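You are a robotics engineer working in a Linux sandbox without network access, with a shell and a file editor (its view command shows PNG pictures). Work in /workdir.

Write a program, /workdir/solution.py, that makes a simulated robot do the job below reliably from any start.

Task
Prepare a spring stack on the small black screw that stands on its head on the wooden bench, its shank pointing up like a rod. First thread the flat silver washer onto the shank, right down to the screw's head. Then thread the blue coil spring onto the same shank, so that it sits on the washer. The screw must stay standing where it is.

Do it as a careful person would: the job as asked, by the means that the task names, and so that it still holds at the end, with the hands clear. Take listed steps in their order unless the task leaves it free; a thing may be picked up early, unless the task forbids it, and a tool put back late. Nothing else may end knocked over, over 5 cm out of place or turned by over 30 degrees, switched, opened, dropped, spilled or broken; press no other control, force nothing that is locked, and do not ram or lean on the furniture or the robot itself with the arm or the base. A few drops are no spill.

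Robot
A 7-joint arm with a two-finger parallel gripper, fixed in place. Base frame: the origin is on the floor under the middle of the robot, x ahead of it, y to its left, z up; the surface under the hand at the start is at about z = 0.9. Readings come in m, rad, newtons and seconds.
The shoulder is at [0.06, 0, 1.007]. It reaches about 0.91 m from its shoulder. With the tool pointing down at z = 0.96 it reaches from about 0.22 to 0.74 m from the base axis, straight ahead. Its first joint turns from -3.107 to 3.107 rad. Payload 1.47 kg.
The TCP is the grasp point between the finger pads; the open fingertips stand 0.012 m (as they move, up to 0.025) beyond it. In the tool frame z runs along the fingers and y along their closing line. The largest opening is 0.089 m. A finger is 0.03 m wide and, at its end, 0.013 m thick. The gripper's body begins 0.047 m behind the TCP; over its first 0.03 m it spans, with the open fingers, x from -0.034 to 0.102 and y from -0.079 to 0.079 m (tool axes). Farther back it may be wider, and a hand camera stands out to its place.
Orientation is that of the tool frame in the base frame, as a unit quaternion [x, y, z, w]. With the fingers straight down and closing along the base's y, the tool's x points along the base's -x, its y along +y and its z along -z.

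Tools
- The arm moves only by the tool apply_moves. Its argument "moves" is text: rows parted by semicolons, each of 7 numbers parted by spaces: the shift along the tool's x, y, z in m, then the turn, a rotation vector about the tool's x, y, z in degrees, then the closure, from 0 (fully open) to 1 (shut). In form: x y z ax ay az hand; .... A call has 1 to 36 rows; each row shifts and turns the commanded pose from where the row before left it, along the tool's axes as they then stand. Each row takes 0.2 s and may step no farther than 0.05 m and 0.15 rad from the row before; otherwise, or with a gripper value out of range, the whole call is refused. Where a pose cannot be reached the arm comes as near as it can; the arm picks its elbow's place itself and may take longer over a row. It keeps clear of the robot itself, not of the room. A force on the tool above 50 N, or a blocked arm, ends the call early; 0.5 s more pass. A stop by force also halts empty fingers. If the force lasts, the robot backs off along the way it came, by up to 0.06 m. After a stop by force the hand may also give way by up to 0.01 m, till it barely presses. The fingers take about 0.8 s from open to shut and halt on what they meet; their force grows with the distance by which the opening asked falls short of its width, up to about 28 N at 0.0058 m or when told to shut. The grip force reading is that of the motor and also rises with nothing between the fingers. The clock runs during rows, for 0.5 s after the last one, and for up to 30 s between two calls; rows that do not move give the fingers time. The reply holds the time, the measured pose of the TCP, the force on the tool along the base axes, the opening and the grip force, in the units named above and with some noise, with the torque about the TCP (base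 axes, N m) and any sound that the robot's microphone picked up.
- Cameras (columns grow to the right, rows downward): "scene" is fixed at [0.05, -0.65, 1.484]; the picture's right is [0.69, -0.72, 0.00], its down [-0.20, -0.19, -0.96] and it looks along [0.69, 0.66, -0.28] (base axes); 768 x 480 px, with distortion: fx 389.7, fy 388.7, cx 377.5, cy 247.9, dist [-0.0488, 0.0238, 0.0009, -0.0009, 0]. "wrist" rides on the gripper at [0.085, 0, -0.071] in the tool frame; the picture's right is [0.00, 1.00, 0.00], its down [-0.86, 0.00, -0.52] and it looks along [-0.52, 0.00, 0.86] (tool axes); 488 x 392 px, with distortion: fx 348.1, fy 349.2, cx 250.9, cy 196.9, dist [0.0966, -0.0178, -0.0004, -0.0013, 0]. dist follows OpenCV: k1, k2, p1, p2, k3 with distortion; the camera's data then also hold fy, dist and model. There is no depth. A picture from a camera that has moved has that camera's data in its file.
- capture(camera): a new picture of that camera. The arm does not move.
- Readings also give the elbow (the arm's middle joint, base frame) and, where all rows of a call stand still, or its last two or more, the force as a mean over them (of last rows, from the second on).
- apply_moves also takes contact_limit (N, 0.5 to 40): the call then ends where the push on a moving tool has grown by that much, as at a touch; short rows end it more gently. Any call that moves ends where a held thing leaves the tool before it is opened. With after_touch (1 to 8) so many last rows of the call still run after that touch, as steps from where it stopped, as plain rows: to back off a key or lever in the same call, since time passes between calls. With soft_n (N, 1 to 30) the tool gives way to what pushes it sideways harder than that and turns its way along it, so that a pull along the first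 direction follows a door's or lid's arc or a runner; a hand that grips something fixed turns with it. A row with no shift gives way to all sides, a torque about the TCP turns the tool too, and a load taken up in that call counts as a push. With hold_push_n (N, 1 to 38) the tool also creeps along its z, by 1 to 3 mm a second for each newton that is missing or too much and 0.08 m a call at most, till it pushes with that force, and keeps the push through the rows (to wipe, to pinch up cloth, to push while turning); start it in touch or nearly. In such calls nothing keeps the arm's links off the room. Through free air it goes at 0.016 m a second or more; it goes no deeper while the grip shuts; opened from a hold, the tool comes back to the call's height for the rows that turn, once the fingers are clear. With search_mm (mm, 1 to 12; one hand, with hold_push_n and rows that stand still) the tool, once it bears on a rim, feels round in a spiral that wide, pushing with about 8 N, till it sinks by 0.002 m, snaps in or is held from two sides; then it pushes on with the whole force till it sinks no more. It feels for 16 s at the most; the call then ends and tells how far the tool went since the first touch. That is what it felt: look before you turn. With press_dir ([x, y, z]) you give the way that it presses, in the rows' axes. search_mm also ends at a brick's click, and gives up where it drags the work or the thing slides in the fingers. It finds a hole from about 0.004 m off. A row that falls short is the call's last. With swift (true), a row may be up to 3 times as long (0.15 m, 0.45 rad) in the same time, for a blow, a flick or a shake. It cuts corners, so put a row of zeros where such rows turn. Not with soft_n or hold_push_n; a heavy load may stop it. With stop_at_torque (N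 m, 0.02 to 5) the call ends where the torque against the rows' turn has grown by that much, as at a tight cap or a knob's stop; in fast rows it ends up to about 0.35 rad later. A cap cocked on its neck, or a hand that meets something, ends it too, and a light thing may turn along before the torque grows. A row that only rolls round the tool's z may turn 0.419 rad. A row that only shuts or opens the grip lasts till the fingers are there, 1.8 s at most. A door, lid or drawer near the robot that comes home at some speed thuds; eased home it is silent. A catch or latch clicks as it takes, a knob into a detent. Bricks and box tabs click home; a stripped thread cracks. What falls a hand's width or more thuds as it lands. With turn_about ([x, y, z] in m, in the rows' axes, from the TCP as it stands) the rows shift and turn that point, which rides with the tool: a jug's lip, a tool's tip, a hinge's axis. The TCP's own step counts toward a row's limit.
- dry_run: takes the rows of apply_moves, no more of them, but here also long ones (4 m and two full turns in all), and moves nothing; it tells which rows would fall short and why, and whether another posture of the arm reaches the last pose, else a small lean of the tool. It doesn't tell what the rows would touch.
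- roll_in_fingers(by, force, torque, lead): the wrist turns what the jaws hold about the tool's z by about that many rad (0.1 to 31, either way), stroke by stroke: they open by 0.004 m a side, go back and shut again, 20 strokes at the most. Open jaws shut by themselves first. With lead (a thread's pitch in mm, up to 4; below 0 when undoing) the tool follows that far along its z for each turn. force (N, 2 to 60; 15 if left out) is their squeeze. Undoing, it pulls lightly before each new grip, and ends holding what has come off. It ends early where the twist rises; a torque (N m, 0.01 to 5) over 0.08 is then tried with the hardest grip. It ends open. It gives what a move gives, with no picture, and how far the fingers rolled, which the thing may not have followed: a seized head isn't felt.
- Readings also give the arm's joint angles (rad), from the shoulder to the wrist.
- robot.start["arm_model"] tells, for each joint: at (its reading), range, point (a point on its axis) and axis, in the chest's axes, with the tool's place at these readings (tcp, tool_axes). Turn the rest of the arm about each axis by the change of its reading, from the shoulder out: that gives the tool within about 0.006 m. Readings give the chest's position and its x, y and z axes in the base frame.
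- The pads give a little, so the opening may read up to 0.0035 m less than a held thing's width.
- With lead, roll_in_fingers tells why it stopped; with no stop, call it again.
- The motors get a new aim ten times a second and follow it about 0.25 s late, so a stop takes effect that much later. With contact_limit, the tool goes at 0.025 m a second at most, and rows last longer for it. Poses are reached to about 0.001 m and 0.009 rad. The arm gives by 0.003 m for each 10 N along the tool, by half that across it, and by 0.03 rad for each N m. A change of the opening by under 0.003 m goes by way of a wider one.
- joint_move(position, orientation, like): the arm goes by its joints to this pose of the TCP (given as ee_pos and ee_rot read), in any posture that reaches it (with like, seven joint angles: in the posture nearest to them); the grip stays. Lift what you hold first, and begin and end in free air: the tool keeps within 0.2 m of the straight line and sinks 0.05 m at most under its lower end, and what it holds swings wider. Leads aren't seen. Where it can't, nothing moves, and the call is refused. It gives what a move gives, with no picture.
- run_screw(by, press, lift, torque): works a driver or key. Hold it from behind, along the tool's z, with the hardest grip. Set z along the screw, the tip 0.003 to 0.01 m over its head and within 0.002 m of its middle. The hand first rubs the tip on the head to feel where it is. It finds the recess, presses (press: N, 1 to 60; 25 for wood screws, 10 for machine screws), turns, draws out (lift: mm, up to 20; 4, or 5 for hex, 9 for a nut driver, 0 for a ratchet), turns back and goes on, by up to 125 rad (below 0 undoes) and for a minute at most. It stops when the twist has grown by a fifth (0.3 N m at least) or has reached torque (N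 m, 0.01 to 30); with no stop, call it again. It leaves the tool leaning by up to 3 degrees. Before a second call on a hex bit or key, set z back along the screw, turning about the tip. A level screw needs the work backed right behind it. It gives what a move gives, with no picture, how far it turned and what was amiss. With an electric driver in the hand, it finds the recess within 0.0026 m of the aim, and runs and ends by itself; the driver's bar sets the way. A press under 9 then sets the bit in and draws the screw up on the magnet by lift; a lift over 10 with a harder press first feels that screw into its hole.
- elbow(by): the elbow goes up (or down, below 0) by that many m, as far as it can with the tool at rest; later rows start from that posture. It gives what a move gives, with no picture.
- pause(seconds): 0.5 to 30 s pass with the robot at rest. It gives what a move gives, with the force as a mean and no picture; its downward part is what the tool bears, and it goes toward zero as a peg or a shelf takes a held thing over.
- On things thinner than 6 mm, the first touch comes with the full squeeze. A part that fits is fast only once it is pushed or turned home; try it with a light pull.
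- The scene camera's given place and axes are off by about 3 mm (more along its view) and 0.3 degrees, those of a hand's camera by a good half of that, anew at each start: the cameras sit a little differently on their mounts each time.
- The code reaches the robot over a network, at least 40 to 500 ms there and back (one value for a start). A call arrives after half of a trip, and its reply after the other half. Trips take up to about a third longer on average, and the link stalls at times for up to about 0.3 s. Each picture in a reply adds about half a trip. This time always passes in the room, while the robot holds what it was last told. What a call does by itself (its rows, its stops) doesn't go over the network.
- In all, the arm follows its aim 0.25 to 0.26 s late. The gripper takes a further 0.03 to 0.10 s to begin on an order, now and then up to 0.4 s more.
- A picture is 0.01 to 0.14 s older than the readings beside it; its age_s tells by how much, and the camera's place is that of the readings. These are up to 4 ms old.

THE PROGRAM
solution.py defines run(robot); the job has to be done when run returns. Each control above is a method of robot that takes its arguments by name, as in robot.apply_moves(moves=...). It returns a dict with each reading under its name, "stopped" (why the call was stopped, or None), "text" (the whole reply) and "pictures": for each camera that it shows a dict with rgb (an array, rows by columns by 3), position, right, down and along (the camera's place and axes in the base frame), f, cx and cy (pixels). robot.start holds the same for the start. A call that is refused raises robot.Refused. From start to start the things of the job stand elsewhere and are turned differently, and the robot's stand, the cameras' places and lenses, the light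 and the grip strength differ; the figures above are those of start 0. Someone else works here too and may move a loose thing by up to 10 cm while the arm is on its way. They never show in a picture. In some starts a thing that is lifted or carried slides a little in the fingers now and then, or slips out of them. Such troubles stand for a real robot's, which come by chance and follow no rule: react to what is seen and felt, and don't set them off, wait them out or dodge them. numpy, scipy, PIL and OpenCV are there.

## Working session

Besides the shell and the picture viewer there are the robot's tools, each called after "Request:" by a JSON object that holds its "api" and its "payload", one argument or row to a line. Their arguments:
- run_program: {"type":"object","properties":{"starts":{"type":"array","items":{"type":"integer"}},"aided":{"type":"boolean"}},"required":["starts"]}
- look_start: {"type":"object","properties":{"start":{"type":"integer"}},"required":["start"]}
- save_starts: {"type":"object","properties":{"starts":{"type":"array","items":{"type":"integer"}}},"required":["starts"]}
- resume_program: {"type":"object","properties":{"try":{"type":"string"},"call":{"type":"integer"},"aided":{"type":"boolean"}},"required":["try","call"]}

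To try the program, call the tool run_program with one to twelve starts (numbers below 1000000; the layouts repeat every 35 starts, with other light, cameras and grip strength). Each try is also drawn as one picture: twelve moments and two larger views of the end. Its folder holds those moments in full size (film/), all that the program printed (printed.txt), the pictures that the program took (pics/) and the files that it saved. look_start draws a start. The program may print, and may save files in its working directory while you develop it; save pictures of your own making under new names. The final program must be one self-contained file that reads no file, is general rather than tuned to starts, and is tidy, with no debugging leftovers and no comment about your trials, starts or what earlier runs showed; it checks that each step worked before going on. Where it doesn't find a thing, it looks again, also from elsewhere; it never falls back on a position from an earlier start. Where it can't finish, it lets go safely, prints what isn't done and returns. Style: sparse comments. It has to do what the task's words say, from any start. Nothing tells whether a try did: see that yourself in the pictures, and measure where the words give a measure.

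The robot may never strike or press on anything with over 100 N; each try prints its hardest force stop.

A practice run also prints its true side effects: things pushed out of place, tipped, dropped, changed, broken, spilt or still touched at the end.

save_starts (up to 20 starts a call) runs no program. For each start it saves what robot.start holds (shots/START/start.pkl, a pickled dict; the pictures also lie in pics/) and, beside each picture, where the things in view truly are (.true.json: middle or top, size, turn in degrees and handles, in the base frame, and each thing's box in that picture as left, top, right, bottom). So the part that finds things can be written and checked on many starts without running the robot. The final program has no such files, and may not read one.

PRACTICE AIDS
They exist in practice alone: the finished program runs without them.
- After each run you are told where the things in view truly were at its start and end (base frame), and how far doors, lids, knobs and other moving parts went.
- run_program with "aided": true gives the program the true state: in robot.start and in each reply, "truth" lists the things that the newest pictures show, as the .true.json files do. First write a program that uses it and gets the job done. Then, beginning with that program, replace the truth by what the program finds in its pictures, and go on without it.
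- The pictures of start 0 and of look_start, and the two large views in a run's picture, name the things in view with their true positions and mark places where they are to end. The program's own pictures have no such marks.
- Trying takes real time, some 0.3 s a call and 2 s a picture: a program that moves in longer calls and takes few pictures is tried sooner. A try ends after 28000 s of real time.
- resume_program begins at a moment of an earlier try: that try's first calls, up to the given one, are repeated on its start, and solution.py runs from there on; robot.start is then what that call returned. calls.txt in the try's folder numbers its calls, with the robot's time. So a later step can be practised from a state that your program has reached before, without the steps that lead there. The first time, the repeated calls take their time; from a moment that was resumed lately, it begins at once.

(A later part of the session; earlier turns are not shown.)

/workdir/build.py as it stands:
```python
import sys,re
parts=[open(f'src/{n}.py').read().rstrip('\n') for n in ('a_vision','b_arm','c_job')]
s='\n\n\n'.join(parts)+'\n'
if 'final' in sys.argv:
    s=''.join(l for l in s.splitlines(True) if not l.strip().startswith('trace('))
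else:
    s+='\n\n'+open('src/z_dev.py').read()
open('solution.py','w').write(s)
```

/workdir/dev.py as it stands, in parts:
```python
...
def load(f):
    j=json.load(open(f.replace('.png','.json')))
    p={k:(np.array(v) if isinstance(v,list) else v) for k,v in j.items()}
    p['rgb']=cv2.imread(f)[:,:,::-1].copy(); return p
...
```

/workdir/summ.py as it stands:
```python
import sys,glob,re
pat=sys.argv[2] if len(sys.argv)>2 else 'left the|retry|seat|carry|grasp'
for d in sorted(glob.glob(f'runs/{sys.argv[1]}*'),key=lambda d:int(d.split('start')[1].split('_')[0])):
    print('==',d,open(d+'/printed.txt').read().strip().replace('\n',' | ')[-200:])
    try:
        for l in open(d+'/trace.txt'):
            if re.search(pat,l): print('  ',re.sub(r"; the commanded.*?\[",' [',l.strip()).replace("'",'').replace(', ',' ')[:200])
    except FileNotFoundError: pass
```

Request:
{"api": "run_program", "payload": {
  "starts": [2,15,21,1005,1,28,19,6],
  "aided": true
}}

```text
start 2: the program ran to its end; ended at 228 s after 122 calls; force stops 0; side effects: none; picture: runs/023_start2/film.png
truly, at the start (base frame, m): washer middle [0.566, 0.342, 0.901], turned 83.0 degrees; cap screw middle [0.555, 0.217, 0.915], turned 157.0 degrees; die spring middle [0.627, 0.298, 0.919], turned -29.0 degrees; red shop rag middle [0.354, 0.382, 0.903]
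truly, at the end (base frame, m): washer middle [0.554, 0.217, 0.911], turned 74.0 degrees; cap screw middle [0.555, 0.217, 0.915], turned 157.0 degrees; die spring middle [0.555, 0.217, 0.931], turned -158.0 degrees; blue parts bin middle [0.741, 0.034, 0.93], turned -45.0 degrees; red shop rag middle [0.354, 0.382, 0.903]; left finishing bench drawer middle [0.612, 0.158, 0.778], slid to 0.0 (shut 0.0, open 0.415); blue ink pad middle [0.735, 0.509, 0.906], turned -45.0 degrees
truly, parts that move: left finishing bench drawer slides from 0 (shut) to 415 (open) mm: 0 at the start, 0 to 0 on the way, 0 at the end
The washer and the spring are on the screw.
t 228.2 retries 4

start 15: the program ran to its end; ended at 254 s after 152 calls; force stops 0; side effects: none; picture: runs/023_start15/film.png
truly, at the start (base frame, m): washer middle [0.504, 0.381, 0.901], turned -46.0 degrees; cap screw middle [0.555, 0.25, 0.915], turned 65.0 degrees; die spring middle [0.36, 0.162, 0.919], turned 117.0 degrees
truly, at the end (base frame, m): washer middle [0.555, 0.25, 0.911], turned -51.0 degrees; cap screw middle [0.555, 0.25, 0.915], turned 64.0 degrees; die spring middle [0.553, 0.25, 0.931], turned 103.0 degrees; o-ring middle [0.721, 0.212, 0.902], turned -135.0 degrees; red shop rag middle [0.318, 0.346, 0.903]; inspection stamp middle [0.785, 0.389, 0.934], turned -45.0 degrees; blue ink pad middle [0.7, 0.474, 0.906], turned -45.0 degrees; blue parts bin middle [0.699, -0.008, 0.93], turned -45.0 degrees; felt oil dauber middle [0.863, 0.311, 0.943], turned -135.0 degrees; route card middle [0.544, 0.601, 0.901], turned -41.0 degrees; felt oil pad middle [0.94, 0.234, 0.91], turned -135.0 degrees
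truly, parts that move: left finishing bench drawer slides from 0 (shut) to 415 (open) mm: 0 at the start, 0 to 0 on the way, 0 at the end
The washer and the spring are on the screw.
t 253.7 retries 4

start 21: the program ran to its end; ended at 254 s after 126 calls; force stops 0; side effects: none; picture: runs/023_start21/film.png
truly, at the start (base frame, m): washer middle [0.629, 0.242, 0.901], turned 168.0 degrees; cap screw middle [0.585, 0.113, 0.915], turned -55.0 degrees; die spring middle [0.554, 0.214, 0.919], turned 116.0 degrees; red shop rag middle [0.354, 0.382, 0.903]
truly, at the end (base frame, m): washer middle [0.585, 0.113, 0.911], turned 162.0 degrees; cap screw middle [0.585, 0.113, 0.915], turned -55.0 degrees; die spring middle [0.585, 0.113, 0.931], turned 107.0 degrees; o-ring middle [0.702, 0.193, 0.902], turned -135.0 degrees; cracked rusty washer middle [0.692, 0.006, 0.905], turned -95.0 degrees; blue parts bin middle [0.681, -0.026, 0.93], turned -45.0 degrees; left finishing bench drawer middle [0.612, 0.158, 0.778], slid to 0.0 (shut 0.0, open 0.415); green parts bin middle [0.808, -0.153, 0.93], turned -45.0 degrees; paint brush middle [0.907, -0.012, 0.908], turned -42.0 degrees; red shop rag middle [0.354, 0.382, 0.903]; felt oil dauber middle [0.898, 0.347, 0.943], turned -135.0 degrees; inspection stamp middle [0.82, 0.424, 0.934], turned -45.0 degrees
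truly, parts that move: left finishing bench drawer slides from 0 (shut) to 415 (open) mm: 0 at the start, 0 to 0 on the way, 0 at the end
The washer and the spring are on the screw.
t 253.4 retries 3

start 1005: the program ran to its end; ended at 161 s after 79 calls; force stops 0; side effects: none; picture: runs/023_start1005/film.png
truly, at the start (base frame, m): washer middle [0.583, 0.174, 0.901], turned -101.0 degrees; cap screw middle [0.641, 0.071, 0.915], turned 17.0 degrees; die spring middle [0.35, 0.17, 0.919], turned -49.0 degrees; red shop rag middle [0.354, 0.382, 0.903]; o-ring middle [0.679, 0.171, 0.902], turned -135.0 degrees
truly, at the end (base frame, m): washer middle [0.64, 0.072, 0.911], turned -130.0 degrees; cap screw middle [0.641, 0.071, 0.915], turned 17.0 degrees; die spring middle [0.641, 0.071, 0.931], turned -49.0 degrees; cracked rusty washer middle [0.669, -0.017, 0.905], turned -95.0 degrees; blue parts bin middle [0.658, -0.049, 0.93], turned -45.0 degrees; o-ring middle [0.679, 0.171, 0.902], turned -135.0 degrees; cracked rusty washer middle [0.65, -0.076, 0.905], turned 35.0 degrees; paint brush middle [0.885, -0.034, 0.908], turned -42.0 degrees; green parts bin middle [0.786, -0.176, 0.93], turned -45.0 degrees; felt oil dauber middle [0.898, 0.347, 0.943], turned -135.0 degrees; felt oil pad middle [0.976, 0.269, 0.91], turned -135.0 degrees; inspection stamp middle [0.82, 0.424, 0.934], turned -45.0 degrees
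The washer and the spring are on the screw.
t 160.5 retries 1

start 1: the program ran to its end; ended at 123 s after 59 calls; force stops 0; side effects: none; picture: runs/023_start1/film.png
truly, at the start (base frame, m): washer middle [0.654, 0.305, 0.901], turned -157.0 degrees; cap screw middle [0.66, 0.254, 0.915], turned -153.0 degrees; die spring middle [0.511, 0.08, 0.919], turned 170.0 degrees; red shop rag middle [0.318, 0.346, 0.903]
truly, at the end (base frame, m): washer middle [0.66, 0.254, 0.911], turned -157.0 degrees; cap screw middle [0.66, 0.254, 0.915], turned -153.0 degrees; die spring middle [0.66, 0.255, 0.931], turned 178.0 degrees; o-ring middle [0.773, 0.264, 0.902], turned -135.0 degrees; inspection stamp middle [0.785, 0.389, 0.934], turned -45.0 degrees; felt oil dauber middle [0.863, 0.311, 0.943], turned -135.0 degrees; blue parts bin middle [0.752, 0.045, 0.93], turned -45.0 degrees; blue ink pad middle [0.7, 0.474, 0.906], turned -45.0 degrees; cracked rusty washer middle [0.743, 0.018, 0.905], turned 35.0 degrees; felt oil pad middle [0.94, 0.234, 0.91], turned -135.0 degrees; red shop rag middle [0.318, 0.346, 0.903]; route card middle [0.544, 0.601, 0.901], turned -41.0 degrees; paint brush middle [0.978, 0.059, 0.908], turned -42.0 degrees; green parts bin middle [0.879, -0.083, 0.93], turned -45.0 degrees
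The washer and the spring are on the screw.
t 122.7 retries 0

start 28: the program ran to its end; ended at 127 s after 67 calls; force stops 0; side effects: none; picture: runs/023_start28/film.png
truly, at the start (base frame, m): washer middle [0.576, 0.121, 0.901], turned 5.0 degrees; cap screw middle [0.58, -0.04, 0.915], turned 17.0 degrees; die spring middle [0.553, 0.003, 0.919], turned 50.0 degrees
truly, at the end (base frame, m): washer middle [0.581, -0.039, 0.911], turned -11.0 degrees; cap screw middle [0.58, -0.04, 0.915], turned 18.0 degrees; die spring middle [0.58, -0.039, 0.931], turned 50.0 degrees; blue parts bin middle [0.659, -0.119, 0.93], turned -45.0 degrees; cracked rusty washer middle [0.67, -0.087, 0.905], turned -95.0 degrees; cracked rusty washer middle [0.65, -0.146, 0.905], turned 35.0 degrees; o-ring middle [0.68, 0.1, 0.902], turned -135.0 degrees; left finishing bench drawer middle [0.612, 0.087, 0.778], slid to 0.0 (shut 0.0, open 0.415); green parts bin middle [0.786, -0.246, 0.93], turned -45.0 degrees; paint brush middle [0.885, -0.105, 0.908], turned -42.0 degrees
truly, parts that move: left finishing bench drawer slides from 0 (shut) to 415 (open) mm: 0 at the start, 0 to 0 on the way, 0 at the end
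The washer and the spring are on the screw.
t 126.5 retries 0

start 19: the program ran to its end; ended at 218 s after 118 calls; force stops 0; side effects: none; picture: runs/023_start19/film.png
truly, at the start (base frame, m): washer middle [0.636, 0.302, 0.901], turned -13.0 degrees; cap screw middle [0.594, 0.078, 0.915], turned 35.0 degrees; die spring middle [0.538, 0.093, 0.919], turned 144.0 degrees; red shop rag middle [0.283, 0.311, 0.903]
truly, at the end (base frame, m): washer middle [0.594, 0.077, 0.911], turned -3.0 degrees; cap screw middle [0.594, 0.078, 0.915], turned 35.0 degrees; die spring middle [0.594, 0.077, 0.931], turned 89.0 degrees; blue parts bin middle [0.677, -0.03, 0.93], turned -45.0 degrees; cracked rusty washer middle [0.688, 0.002, 0.905], turned -95.0 degrees; cracked rusty washer middle [0.669, -0.057, 0.905], turned 35.0 degrees; o-ring middle [0.699, 0.19, 0.902], turned -135.0 degrees; left finishing bench drawer middle [0.541, 0.088, 0.778], slid to 0.0 (shut 0.0, open 0.415); felt oil dauber middle [0.827, 0.276, 0.943], turned -135.0 degrees; green parts bin middle [0.805, -0.157, 0.93], turned -45.0 degrees; inspection stamp middle [0.749, 0.354, 0.934], turned -45.0 degrees; paint brush middle [0.904, -0.015, 0.908], turned -42.0 degrees; felt oil pad middle [0.905, 0.198, 0.91], turned -135.0 degrees; blue ink pad middle [0.665, 0.439, 0.906], turned -45.0 degrees; red shop rag middle [0.283, 0.311, 0.903]
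truly, parts that move: left finishing bench drawer slides from 0 (shut) to 415 (open) mm: 0 at the start, 0 to 0 on the way, 0 at the end
The washer and the spring are on the screw.
t 217.9 retries 3

start 6: the program ran to its end; ended at 110 s after 60 calls; force stops 0; side effects: none; picture: runs/023_start6/film.png
truly, at the start (base frame, m): washer middle [0.551, 0.316, 0.901], turned 150.0 degrees; cap screw middle [0.564, 0.196, 0.915], turned 91.0 degrees; die spring middle [0.624, 0.238, 0.919], turned -150.0 degrees; red shop rag middle [0.318, 0.346, 0.903]
truly, at the end (base frame, m): cap screw middle [0.564, 0.196, 0.915], turned 91.0 degrees; die spring middle [0.563, 0.198, 0.931], turned -151.0 degrees; o-ring middle [0.742, 0.233, 0.902], turned -135.0 degrees; blue parts bin middle [0.721, 0.014, 0.93], turned -45.0 degrees; cracked rusty washer middle [0.712, -0.013, 0.905], turned 35.0 degrees; inspection stamp middle [0.785, 0.389, 0.934], turned -45.0 degrees; red shop rag middle [0.318, 0.346, 0.903]; felt oil dauber middle [0.863, 0.311, 0.943], turned -135.0 degrees; blue ink pad middle [0.7, 0.474, 0.906], turned -45.0 degrees; felt oil pad middle [0.94, 0.234, 0.91], turned -135.0 degrees; route card middle [0.544, 0.601, 0.901], turned -41.0 degrees; green parts bin middle [0.848, -0.114, 0.93], turned -45.0 degrees
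The washer and the spring are on the screw.
t 110.2 retries 0
```

```bash
cd /workdir && python drops.py 023 | grep -v '^{'; python summ.py 023 'standup|retry'
```

```text
023_start15 washer 10 / 10 z70 L143 along -79 side -1 tilt 0
023_start15 die sp 9 / 15 z91 L24 along -30 side -4 tilt 0
023_start19 die sp 9 / 9 z91 L45 along -73 side 23 tilt 91
023_start19 die sp 16 / 16 z61 L71 along -27 side -11 tilt 0
023_start2 die sp 9 / 11 z94 L22 along -18 side -44 tilt 91
023_start21 washer 7 / 11 z84 L14 along -14 side -4 tilt 0
023_start21 washer 13 / 13 z82 L138 along -101 side 2 tilt 0
== runs/023_start1 The washer and the spring are on the screw. | t 122.7 retries 0
== runs/023_start2 The washer and the spring are on the screw. | t 228.2 retries 4
   retry washer [564.7 342.1 900.0] [0.0 0.0 1000.0]
   retry spring [625.2 296.2 957.5] [-7.2 -0.8 1000.0]
   standup 1.5000 -1.0840 -0.3000 0 0.0446
   retry spring [594.7 319.4 922.9] [799.3 -522.6 -296.6]
   standup 0.0000 -4.2370 0.4200 0 0.1103
   retry spring [560.4 285.4 898.6] [156.0 122.6 980.1]
== runs/023_start6 The washer and the spring are on the screw. | t 110.2 retries 0
== runs/023_start15 The washer and the spring are on the screw. | t 253.7 retries 4
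   retry washer [528.7 315.6 944.8] [-1.7 -2.3 1000.0]
   retry washer [523.5 323.0 900.0] [0.0 0.0 1000.0]
   retry spring [357.0 161.8 957.5] [-2.5 -1.3 1000.0]
   retry spring [529.7 305.0 896.5] [-1.8 1.0 1000.0]
== runs/023_start19 The washer and the spring are on the screw. | t 217.9 retries 3
   retry spring [539.3 92.7 900.0] [0.0 0.0 1000.0]
   retry spring [601.0 124.7 957.5] [-5.2 -3.7 1000.0]
   standup 0.0000 -2.6662 0.4200 0 0.0335
   retry spring [601.5 185.1 930.7] [195.7 39.7 979.9]
== runs/023_start21 The washer and the spring are on the screw. | t 253.4 retries 3
   retry washer [629.6 240.0 957.0] [-5.3 3.4 1000.0]
   retry washer [626.4 237.2 900.0] [0.0 0.0 1000.0]
   retry washer [594.0 218.1 957.0] [-4.5 -0.2 1000.0]
== runs/023_start28 The washer and the spring are on the screw. | t 126.5 retries 0
== runs/023_start1005 The washer and the spring are on the screw. | t 160.5 retries 1
   retry washer [582.0 175.6 900.0] [0.0 0.0 1000.0]
```

```bash
cd /workdir && cp solution.py dev_023.py && python build.py final && python -m py_compile solution.py && cp solution.py final_024.py && grep -c trace solution.py; grep -n 'open(\|pickle\|truth\|import ' solution.py
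```

```text
0
2:from collections import namedtuple
3:from itertools import combinations, product
5:import cv2
6:import numpy as np
7:from scipy import ndimage
8:from scipy.optimize import least_squares
9:from scipy.spatial import ConvexHull
10:from scipy.spatial.transform import Rotation
```

Request:
{"api": "run_program", "payload": {
  "starts": [1012,1013,1014,1015,1016,1017,1018,1019,1020,1021,1022,1023],
  "aided": false
}}

```text
start 1012: the program ran to its end; ended at 141 s after 83 calls; force stops 0; side effects: none; picture: runs/024_start1012/film.png
truly, at the start (base frame, m): washer middle [0.503, 0.303, 0.901], turned 86.0 degrees; cap screw middle [0.578, 0.178, 0.915], turned -62.0 degrees; die spring middle [0.486, 0.229, 0.919], turned -150.0 degrees; red shop rag middle [0.354, 0.382, 0.903]
truly, at the end (base frame, m): washer middle [0.578, 0.178, 0.911], turned 67.0 degrees; cap screw middle [0.579, 0.178, 0.915], turned -62.0 degrees; die spring middle [0.578, 0.178, 0.931], turned -153.0 degrees; o-ring middle [0.766, 0.182, 0.902], turned -135.0 degrees; left finishing bench drawer middle [0.612, 0.158, 0.778], slid to 0.0 (shut 0.0, open 0.415); cracked rusty washer middle [0.755, -0.005, 0.905], turned -95.0 degrees; blue parts bin middle [0.745, -0.037, 0.93], turned -45.0 degrees; cracked rusty washer middle [0.736, -0.064, 0.905], turned 35.0 degrees; red shop rag middle [0.354, 0.382, 0.903]; inspection stamp middle [0.82, 0.424, 0.934], turned -45.0 degrees; felt oil dauber middle [0.898, 0.346, 0.943], turned -135.0 degrees; blue ink pad middle [0.735, 0.509, 0.906], turned -45.0 degrees; felt oil pad middle [0.976, 0.269, 0.91], turned -135.0 degrees
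truly, parts that move: left finishing bench drawer slides from 0 (shut) to 415 (open) mm: 0 at the start, 0 to 0 on the way, 0 at the end
The washer and the spring are on the screw.

start 1013: the program ran to its end; ended at 170 s after 83 calls; force stops 0; side effects: none; picture: runs/024_start1013/film.png
truly, at the start (base frame, m): washer middle [0.605, 0.296, 0.901], turned -23.0 degrees; cap screw middle [0.583, 0.118, 0.915], turned -161.0 degrees; die spring middle [0.36, 0.021, 0.919], turned 49.0 degrees; red shop rag middle [0.283, 0.311, 0.903]; o-ring middle [0.688, 0.118, 0.902], turned -135.0 degrees; blue parts bin middle [0.667, -0.101, 0.93], turned -45.0 degrees
truly, at the end (base frame, m): washer middle [0.583, 0.119, 0.911], turned -39.0 degrees; cap screw middle [0.583, 0.118, 0.915], turned -162.0 degrees; die spring middle [0.583, 0.119, 0.931], turned 59.0 degrees; o-ring middle [0.688, 0.118, 0.902], turned -135.0 degrees; blue parts bin middle [0.667, -0.101, 0.93], turned -45.0 degrees; felt oil dauber middle [0.827, 0.276, 0.943], turned -135.0 degrees; inspection stamp middle [0.75, 0.354, 0.934], turned -45.0 degrees; felt oil pad middle [0.905, 0.198, 0.91], turned -135.0 degrees; blue ink pad middle [0.665, 0.438, 0.906], turned -45.0 degrees; red shop rag middle [0.283, 0.311, 0.903]; paint brush middle [0.893, -0.087, 0.908], turned -42.0 degrees; green parts bin middle [0.794, -0.228, 0.93], turned -45.0 degrees
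The washer and the spring are on the screw.

start 1014: the program ran to its end; ended at 137 s after 79 calls; force stops 0; side effects: none; picture: runs/024_start1014/film.png
truly, at the start (base frame, m): washer middle [0.662, 0.325, 0.901], turned -91.0 degrees; cap screw middle [0.566, 0.113, 0.915], turned -6.0 degrees; die spring middle [0.544, 0.065, 0.919], turned 77.0 degrees; red shop rag middle [0.354, 0.311, 0.903]
truly, at the end (base frame, m): cap screw middle [0.566, 0.113, 0.915], turned -6.0 degrees; die spring middle [0.566, 0.112, 0.931], turned 77.0 degrees; o-ring middle [0.686, 0.191, 0.902], turned -135.0 degrees; blue parts bin middle [0.665, -0.028, 0.93], turned -45.0 degrees; red shop rag middle [0.354, 0.311, 0.903]; green parts bin middle [0.792, -0.155, 0.93], turned -45.0 degrees; inspection stamp middle [0.82, 0.354, 0.934], turned -45.0 degrees; paint brush middle [0.891, -0.014, 0.908], turned -42.0 degrees; blue ink pad middle [0.735, 0.439, 0.906], turned -45.0 degrees
The washer and the spring are on the screw.

start 1015: the program ran to its end; ended at 157 s after 84 calls; force stops 0; side effects: none; picture: runs/024_start1015/film.png
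truly, at the start (base frame, m): washer middle [0.52, 0.284, 0.901], turned 135.0 degrees; cap screw middle [0.598, 0.149, 0.915], turned 33.0 degrees; die spring middle [0.499, 0.166, 0.919], turned 138.0 degrees; red shop rag middle [0.318, 0.346, 0.903]
truly, at the end (base frame, m): washer middle [0.598, 0.149, 0.911], turned 118.0 degrees; cap screw middle [0.598, 0.149, 0.915], turned 33.0 degrees; die spring middle [0.598, 0.149, 0.931], turned 133.0 degrees; o-ring middle [0.716, 0.207, 0.902], turned -135.0 degrees; cracked rusty washer middle [0.706, 0.02, 0.905], turned -95.0 degrees; blue parts bin middle [0.695, -0.012, 0.93], turned -45.0 degrees; cracked rusty washer middle [0.686, -0.039, 0.905], turned 35.0 degrees; inspection stamp middle [0.785, 0.389, 0.934], turned -45.0 degrees; felt oil dauber middle [0.863, 0.311, 0.943], turned -135.0 degrees; blue ink pad middle [0.7, 0.474, 0.906], turned -45.0 degrees; red shop rag middle [0.318, 0.346, 0.903]; felt oil pad middle [0.94, 0.234, 0.91], turned -135.0 degrees; green parts bin middle [0.822, -0.139, 0.93], turned -45.0 degrees; paint brush middle [0.921, 0.002, 0.908], turned -42.0 degrees
The washer and the spring are on the screw.

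start 1016: the program ran to its end; ended at 140 s after 80 calls; force stops 0; side effects: none; picture: runs/024_start1016/film.png
truly, at the start (base frame, m): washer middle [0.654, 0.305, 0.901], turned -157.0 degrees; cap screw middle [0.66, 0.254, 0.915], turned -153.0 degrees; die spring middle [0.511, 0.08, 0.919], turned 170.0 degrees
truly, at the end (base frame, m): washer middle [0.659, 0.255, 0.911], turned -158.0 degrees; cap screw middle [0.66, 0.254, 0.915], turned -153.0 degrees; die spring middle [0.659, 0.254, 0.931], turned -176.0 degrees; o-ring middle [0.773, 0.264, 0.902], turned -135.0 degrees; inspection stamp middle [0.785, 0.389, 0.934], turned -45.0 degrees; cracked rusty washer middle [0.762, 0.077, 0.905], turned -95.0 degrees; felt oil dauber middle [0.863, 0.311, 0.943], turned -135.0 degrees; blue parts bin middle [0.752, 0.045, 0.93], turned -45.0 degrees; blue ink pad middle [0.7, 0.474, 0.906], turned -45.0 degrees; cracked rusty washer middle [0.743, 0.018, 0.905], turned 35.0 degrees; left finishing bench drawer middle [0.577, 0.123, 0.778], slid to 0.0 (shut 0.0, open 0.415); felt oil pad middle [0.94, 0.234, 0.91], turned -135.0 degrees; red shop rag middle [0.318, 0.346, 0.903]; paint brush middle [0.978, 0.059, 0.908], turned -42.0 degrees; green parts bin middle [0.879, -0.083, 0.93], turned -45.0 degrees
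truly, parts that move: left finishing bench drawer slides from 0 (shut) to 415 (open) mm: 0 at the start, 0 to 0 on the way, 0 at the end
The washer and the spring are on the screw.

start 1017: the program ran to its end; ended at 106 s after 61 calls; force stops 0; side effects: none; picture: runs/024_start1017/film.png
truly, at the start (base frame, m): washer middle [0.566, 0.342, 0.901], turned 83.0 degrees; cap screw middle [0.555, 0.217, 0.915], turned 157.0 degrees; die spring middle [0.627, 0.298, 0.919], turned -29.0 degrees; red shop rag middle [0.354, 0.382, 0.903]
truly, at the end (base frame, m): washer middle [0.555, 0.217, 0.911], turned 73.0 degrees; cap screw middle [0.555, 0.217, 0.915], turned 157.0 degrees; die spring middle [0.556, 0.217, 0.931], turned -29.0 degrees; o-ring middle [0.762, 0.253, 0.902], turned -135.0 degrees; blue parts bin middle [0.741, 0.034, 0.93], turned -45.0 degrees; red shop rag middle [0.354, 0.382, 0.903]; cracked rusty washer middle [0.732, 0.007, 0.905], turned 35.0 degrees; inspection stamp middle [0.82, 0.424, 0.934], turned -45.0 degrees; blue ink pad middle [0.735, 0.509, 0.906], turned -45.0 degrees; felt oil dauber middle [0.898, 0.347, 0.943], turned -135.0 degrees
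The washer and the spring are on the screw.

start 1018: the program ran to its end; ended at 146 s after 72 calls; force stops 0; side effects: none; picture: runs/024_start1018/film.png
truly, at the start (base frame, m): washer middle [0.728, 0.252, 0.901], turned -105.0 degrees; cap screw middle [0.726, 0.158, 0.915], turned 2.0 degrees; die spring middle [0.719, 0.031, 0.919], turned -147.0 degrees
truly, at the end (base frame, m): washer middle [0.727, 0.158, 0.911], turned -119.0 degrees; cap screw middle [0.726, 0.158, 0.915], turned 2.0 degrees; die spring middle [0.728, 0.159, 0.931], turned -138.0 degrees; o-ring middle [0.761, 0.116, 0.902], turned -135.0 degrees; inspection stamp middle [0.82, 0.354, 0.934], turned -45.0 degrees; felt oil dauber middle [0.898, 0.276, 0.943], turned -135.0 degrees; blue parts bin middle [0.74, -0.103, 0.93], turned -45.0 degrees; cracked rusty washer middle [0.731, -0.13, 0.905], turned 35.0 degrees; felt oil pad middle [0.976, 0.198, 0.91], turned -135.0 degrees; red shop rag middle [0.354, 0.311, 0.903]; paint brush middle [0.966, -0.089, 0.908], turned -42.0 degrees
The washer and the spring are on the screw.

start 1019: the program ran to its end; ended at 171 s after 100 calls; force stops 0; side effects: none; picture: runs/024_start1019/film.png
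truly, at the start (base frame, m): washer middle [0.515, 0.293, 0.901], turned 82.0 degrees; cap screw middle [0.472, 0.218, 0.915], turned -94.0 degrees; die spring middle [0.468, 0.041, 0.919], turned 179.0 degrees; red shop rag middle [0.283, 0.382, 0.903]
truly, at the end (base frame, m): washer middle [0.473, 0.218, 0.911], turned 81.0 degrees; cap screw middle [0.472, 0.219, 0.915], turned -94.0 degrees; die spring middle [0.474, 0.218, 0.931], turned -163.0 degrees; o-ring middle [0.688, 0.25, 0.902], turned -135.0 degrees; red shop rag middle [0.283, 0.382, 0.903]; blue parts bin middle [0.667, 0.03, 0.93], turned -45.0 degrees; cracked rusty washer middle [0.658, 0.003, 0.905], turned 35.0 degrees; inspection stamp middle [0.75, 0.424, 0.934], turned -45.0 degrees; blue ink pad middle [0.665, 0.509, 0.906], turned -45.0 degrees; felt oil dauber middle [0.827, 0.346, 0.943], turned -135.0 degrees
The washer and the spring are on the screw.

start 1020: the program ran to its end; ended at 151 s after 78 calls; force stops 0; side effects: none; picture: runs/024_start1020/film.png
truly, at the start (base frame, m): washer middle [0.6, 0.308, 0.901], turned -117.0 degrees; cap screw middle [0.69, 0.146, 0.915], turned 75.0 degrees; die spring middle [0.531, 0.216, 0.919], turned 73.0 degrees; red shop rag middle [0.354, 0.311, 0.903]
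truly, at the end (base frame, m): washer middle [0.69, 0.147, 0.911], turned -123.0 degrees; cap screw middle [0.69, 0.146, 0.915], turned 75.0 degrees; die spring middle [0.691, 0.144, 0.931], turned 60.0 degrees; o-ring middle [0.781, 0.202, 0.902], turned -135.0 degrees; cracked rusty washer middle [0.771, 0.014, 0.905], turned -95.0 degrees; blue parts bin middle [0.76, -0.018, 0.93], turned -45.0 degrees; cracked rusty washer middle [0.751, -0.044, 0.905], turned 35.0 degrees; inspection stamp middle [0.82, 0.354, 0.934], turned -45.0 degrees; felt oil dauber middle [0.898, 0.276, 0.943], turned -135.0 degrees; blue ink pad middle [0.735, 0.439, 0.906], turned -45.0 degrees; felt oil pad middle [0.976, 0.198, 0.91], turned -135.0 degrees; paint brush middle [0.986, -0.003, 0.908], turned -42.0 degrees; green parts bin middle [0.887, -0.145, 0.93], turned -45.0 degrees; red shop rag middle [0.354, 0.311, 0.903]
The washer and the spring are on the screw.

start 1021: the program ran to its end; ended at 144 s after 74 calls; force stops 0; side effects: none; picture: runs/024_start1021/film.png
truly, at the start (base frame, m): washer middle [0.551, 0.316, 0.901], turned 150.0 degrees; cap screw middle [0.564, 0.196, 0.915], turned 91.0 degrees; die spring middle [0.624, 0.238, 0.919], turned -150.0 degrees; cracked rusty washer middle [0.712, -0.013, 0.905], turned 35.0 degrees; blue parts bin middle [0.721, 0.014, 0.93], turned -45.0 degrees; cracked rusty washer middle [0.731, 0.046, 0.905], turned -95.0 degrees
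truly, at the end (base frame, m): washer middle [0.565, 0.197, 0.911], turned 143.0 degrees; cap screw middle [0.564, 0.196, 0.915], turned 91.0 degrees; die spring middle [0.564, 0.196, 0.931], turned -150.0 degrees; o-ring middle [0.742, 0.233, 0.902], turned -135.0 degrees; blue parts bin middle [0.721, 0.014, 0.93], turned -45.0 degrees; inspection stamp middle [0.785, 0.389, 0.934], turned -45.0 degrees; red shop rag middle [0.318, 0.346, 0.903]; felt oil dauber middle [0.863, 0.311, 0.943], turned -135.0 degrees; blue ink pad middle [0.7, 0.474, 0.906], turned -45.0 degrees; felt oil pad middle [0.94, 0.234, 0.91], turned -135.0 degrees; route card middle [0.544, 0.601, 0.901], turned -41.0 degrees
truly, parts that move: left finishing bench drawer slides from 0 (shut) to 415 (open) mm: 0 at the start, 0 to 0 on the way, 0 at the end
The washer and the spring are on the screw.

start 1022: the program ran to its end; ended at 111 s after 62 calls; force stops 0; side effects: none; picture: runs/024_start1022/film.png
truly, at the start (base frame, m): washer middle [0.625, 0.339, 0.901], turned 104.0 degrees; cap screw middle [0.582, 0.161, 0.915], turned 36.0 degrees; die spring middle [0.496, -0.034, 0.919], turned -134.0 degrees; red shop rag middle [0.283, 0.382, 0.903]
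truly, at the end (base frame, m): washer middle [0.581, 0.16, 0.911], turned 86.0 degrees; cap screw middle [0.582, 0.161, 0.915], turned 36.0 degrees; die spring middle [0.58, 0.16, 0.931], turned -116.0 degrees; o-ring middle [0.679, 0.24, 0.902], turned -135.0 degrees; cracked rusty washer middle [0.668, 0.053, 0.905], turned -95.0 degrees; blue parts bin middle [0.658, 0.021, 0.93], turned -45.0 degrees; cracked rusty washer middle [0.649, -0.006, 0.905], turned 35.0 degrees; felt oil dauber middle [0.827, 0.346, 0.943], turned -135.0 degrees; inspection stamp middle [0.75, 0.424, 0.934], turned -45.0 degrees; green parts bin middle [0.785, -0.106, 0.93], turned -45.0 degrees; paint brush middle [0.884, 0.035, 0.908], turned -42.0 degrees; felt oil pad middle [0.905, 0.269, 0.91], turned -135.0 degrees; blue ink pad middle [0.665, 0.509, 0.906], turned -45.0 degrees; red shop rag middle [0.283, 0.382, 0.903]
The washer and the spring are on the screw.

start 1023: the program ran to its end; ended at 112 s after 61 calls; force stops 0; side effects: none; picture: runs/024_start1023/film.png
truly, at the start (base frame, m): washer middle [0.614, 0.256, 0.901], turned -77.0 degrees; cap screw middle [0.619, 0.137, 0.915], turned 55.0 degrees; die spring middle [0.689, -0.022, 0.919], turned -27.0 degrees; red shop rag middle [0.389, 0.347, 0.903]
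truly, at the end (base frame, m): washer middle [0.62, 0.138, 0.911], turned -86.0 degrees; cap screw middle [0.62, 0.137, 0.915], turned 55.0 degrees; die spring middle [0.62, 0.136, 0.931], turned -9.0 degrees; o-ring middle [0.837, 0.11, 0.902], turned -135.0 degrees; left finishing bench drawer middle [0.647, 0.123, 0.778], slid to 0.0 (shut 0.0, open 0.415); cracked rusty washer middle [0.827, -0.077, 0.905], turned -95.0 degrees; blue parts bin middle [0.816, -0.109, 0.93], turned -45.0 degrees; red shop rag middle [0.389, 0.347, 0.903]; inspection stamp middle [0.856, 0.389, 0.934], turned -45.0 degrees; felt oil dauber middle [0.933, 0.311, 0.943], turned -135.0 degrees; blue ink pad middle [0.771, 0.474, 0.906], turned -45.0 degrees; felt oil pad middle [1.011, 0.234, 0.91], turned -135.0 degrees
truly, parts that move: left finishing bench drawer slides from 0 (shut) to 415 (open) mm: 0 at the start, 0 to 0 on the way, 0 at the end
The washer and the spring are on the screw.
```

```bash
cd /workdir && cat runs/024_start1012/pics/002_wrist.json | head -c 600; echo; cat > seq.py <<'E'
import glob,json,sys,numpy as np
for d in sorted(glob.glob(f'runs/{sys.argv[1]}*')):
    if len(sys.argv)>2 and d.split('start')[1] not in sys.argv[2:]: continue
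    calls=[l.split() for l in open(d+'/calls.txt') if l[0].isdigit()]
    caps=[int(c[0]) for c in calls if c[-1]=='capture']
    out=[];prev=0
    for f,c in zip(sorted(glob.glob(d+'/pics/*wrist.json'))[1:],caps):
        j=json.load(open(f)); r,dn,al=(np.array(j[k]) for k in('right','down','along'))
        x=-0.86*dn-0.52*al; z=-0.52*dn+0.86*al
        p=np.array(j['position'])-0.085*x+0.071*z
        out.append('+%d(%d,%d,%d)'%(c-prev-1,round(p[0]*100),round(p[1]*100),round(p[2]*1e3-900))); prev=c
    print(d[5:],' '.join(out[4:]))
E
python seq.py 024
```

```text
{"position": [0.447, 0.107, 1.2912], "right": [0.4336, 0.9011, 0.0036], "down": [0.7697, -0.3725, 0.5185], "along": [0.4685, -0.222, -0.8551], "f": 348.1, "cx": 250.9, "cy": 196.9, "fy": 349.2, "dist": [0.0966, -0.0178, -0.0004, -0.0013, 0], "model": "radial", "age_s": 0.069}
024_start1012 +1(50,30,139) +2(57,18,55) +4(50,30,57) +1(50,30,37) +8(58,17,69) +5(58,18,96) +3(48,23,141) +2(58,18,86) +4(48,23,94) +1(49,23,73) +2(49,23,34) +3(49,23,141) +1(48,23,140) +2(58,18,84) +4(48,23,92) +1(48,23,74) +2(48,23,33) +1(58,18,92) +4(58,18,96)
024_start1013 +1(61,29,139) +2(58,12,55) +4(61,30,58) +2(60,30,107) +3(61,36,141) +2(61,35,140) +1(61,36,140) +1(61,35,141) +2(59,11,56) +4(63,36,58) +1(63,36,39) +7(58,11,69) +5(58,12,95) +3(36,2,141) +2(58,12,87) +4(36,2,94) +1(36,2,74) +2(36,2,35) +1(58,12,93) +5(58,12,94)
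024_start1014 +2(64,31,141) +2(57,12,58) +4(66,32,59) +1(66,33,38) +2(66,32,88) +3(58,29,142) +2(57,12,57) +4(57,29,55) +1(57,28,37) +7(57,11,69) +5(57,11,94) +2(55,7,140) +2(57,11,85) +4(55,6,94) +1(55,6,74) +2(55,7,36) +1(57,12,95) +5(57,11,96)
024_start1015 +1(52,29,139) +2(60,15,54) +4(52,29,57) +1(52,29,36) +7(60,15,69) +5(60,15,95) +2(50,16,139) +2(60,15,81) +4(50,17,91) +1(50,17,72) +2(50,17,33) +1(60,15,89) +5(56,22,84) +1(56,22,139) +2(60,15,83) +4(56,22,92) +1(56,22,73) +2(56,22,35) +1(60,15,95) +5(60,15,95)
024_start1016 +1(64,30,138) +2(66,25,55) +4(65,30,56) +1(65,30,36) +7(66,25,70) +5(66,25,94) +2(51,8,140) +2(66,25,85) +4(51,8,92) +1(51,8,74) +2(51,8,35) +3(55,13,140) +1(51,8,140) +2(66,25,85) +4(51,8,92) +1(51,8,73) +2(51,8,34) +1(66,26,91) +5(66,25,94)
024_start1017 +1(56,34,139) +2(56,22,56) +4(57,34,56) +1(57,34,36) +7(56,22,71) +5(56,22,95) +2(63,30,139) +2(56,22,85) +4(63,30,94) +1(63,30,73) +2(63,30,34) +1(56,22,92) +5(56,22,94)
024_start1018 +1(68,23,140) +7(72,25,78) +3(68,23,140) +2(73,16,57) +4(70,24,58) +1(70,24,38) +7(73,16,70) +5(72,16,95) +2(72,3,140) +2(72,16,84) +4(72,3,93) +1(72,3,73) +2(72,3,34) +1(72,16,91) +5(72,15,95)
024_start1019 +2(51,29,137) +2(47,22,56) +4(51,29,56) +1(52,29,36) +10(47,22,95) +3(51,20,93) +3(46,20,95) +0(46,20,95) +2(51,29,218) +1(52,29,139) +2(47,22,56) +4(51,29,59) +1(52,30,38) +7(47,22,70) +3(47,22,71) +5(47,22,93) +2(47,4,139) +2(47,22,85) +4(47,4,92) +1(47,4,73) +2(47,4,34) +1(47,22,91) +4(47,22,95)
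024_start1020 +1(60,31,139) +2(69,15,56) +4(60,31,55) +2(60,31,106) +2(58,40,141) +2(69,15,58) +4(59,40,57) +1(59,40,37) +7(69,15,70) +3(69,15,70) +5(69,15,95) +2(53,22,140) +2(69,15,85) +4(53,22,92) +1(53,22,72) +2(53,22,34) +1(69,15,92) +5(69,15,95)
024_start1021 +1(55,32,138) +2(57,20,60) +4(55,32,56) +2(55,32,106) +2(62,33,139) +2(57,20,56) +4(62,34,57) +1(62,34,37) +8(57,20,70) +5(56,20,95) +2(63,24,140) +2(56,20,84) +4(63,24,93) +1(63,24,73) +2(63,24,34) +1(56,20,91) +4(56,20,96)
024_start1022 +2(62,34,140) +2(58,16,58) +4(62,34,57) +1(62,34,37) +7(58,16,70) +5(58,16,95) +2(49,-3,140) +2(58,16,86) +4(50,-3,92) +1(50,-3,73) +2(50,-3,33) +2(58,16,91) +4(58,16,96)
024_start1023 +2(62,25,139) +2(62,14,56) +4(62,25,58) +1(62,25,38) +7(62,14,70) +5(62,13,95) +2(69,-3,141) +2(62,14,85) +4(69,-2,93) +1(69,-2,72) +2(69,-2,33) +1(62,14,89) +4(62,14,95)
```

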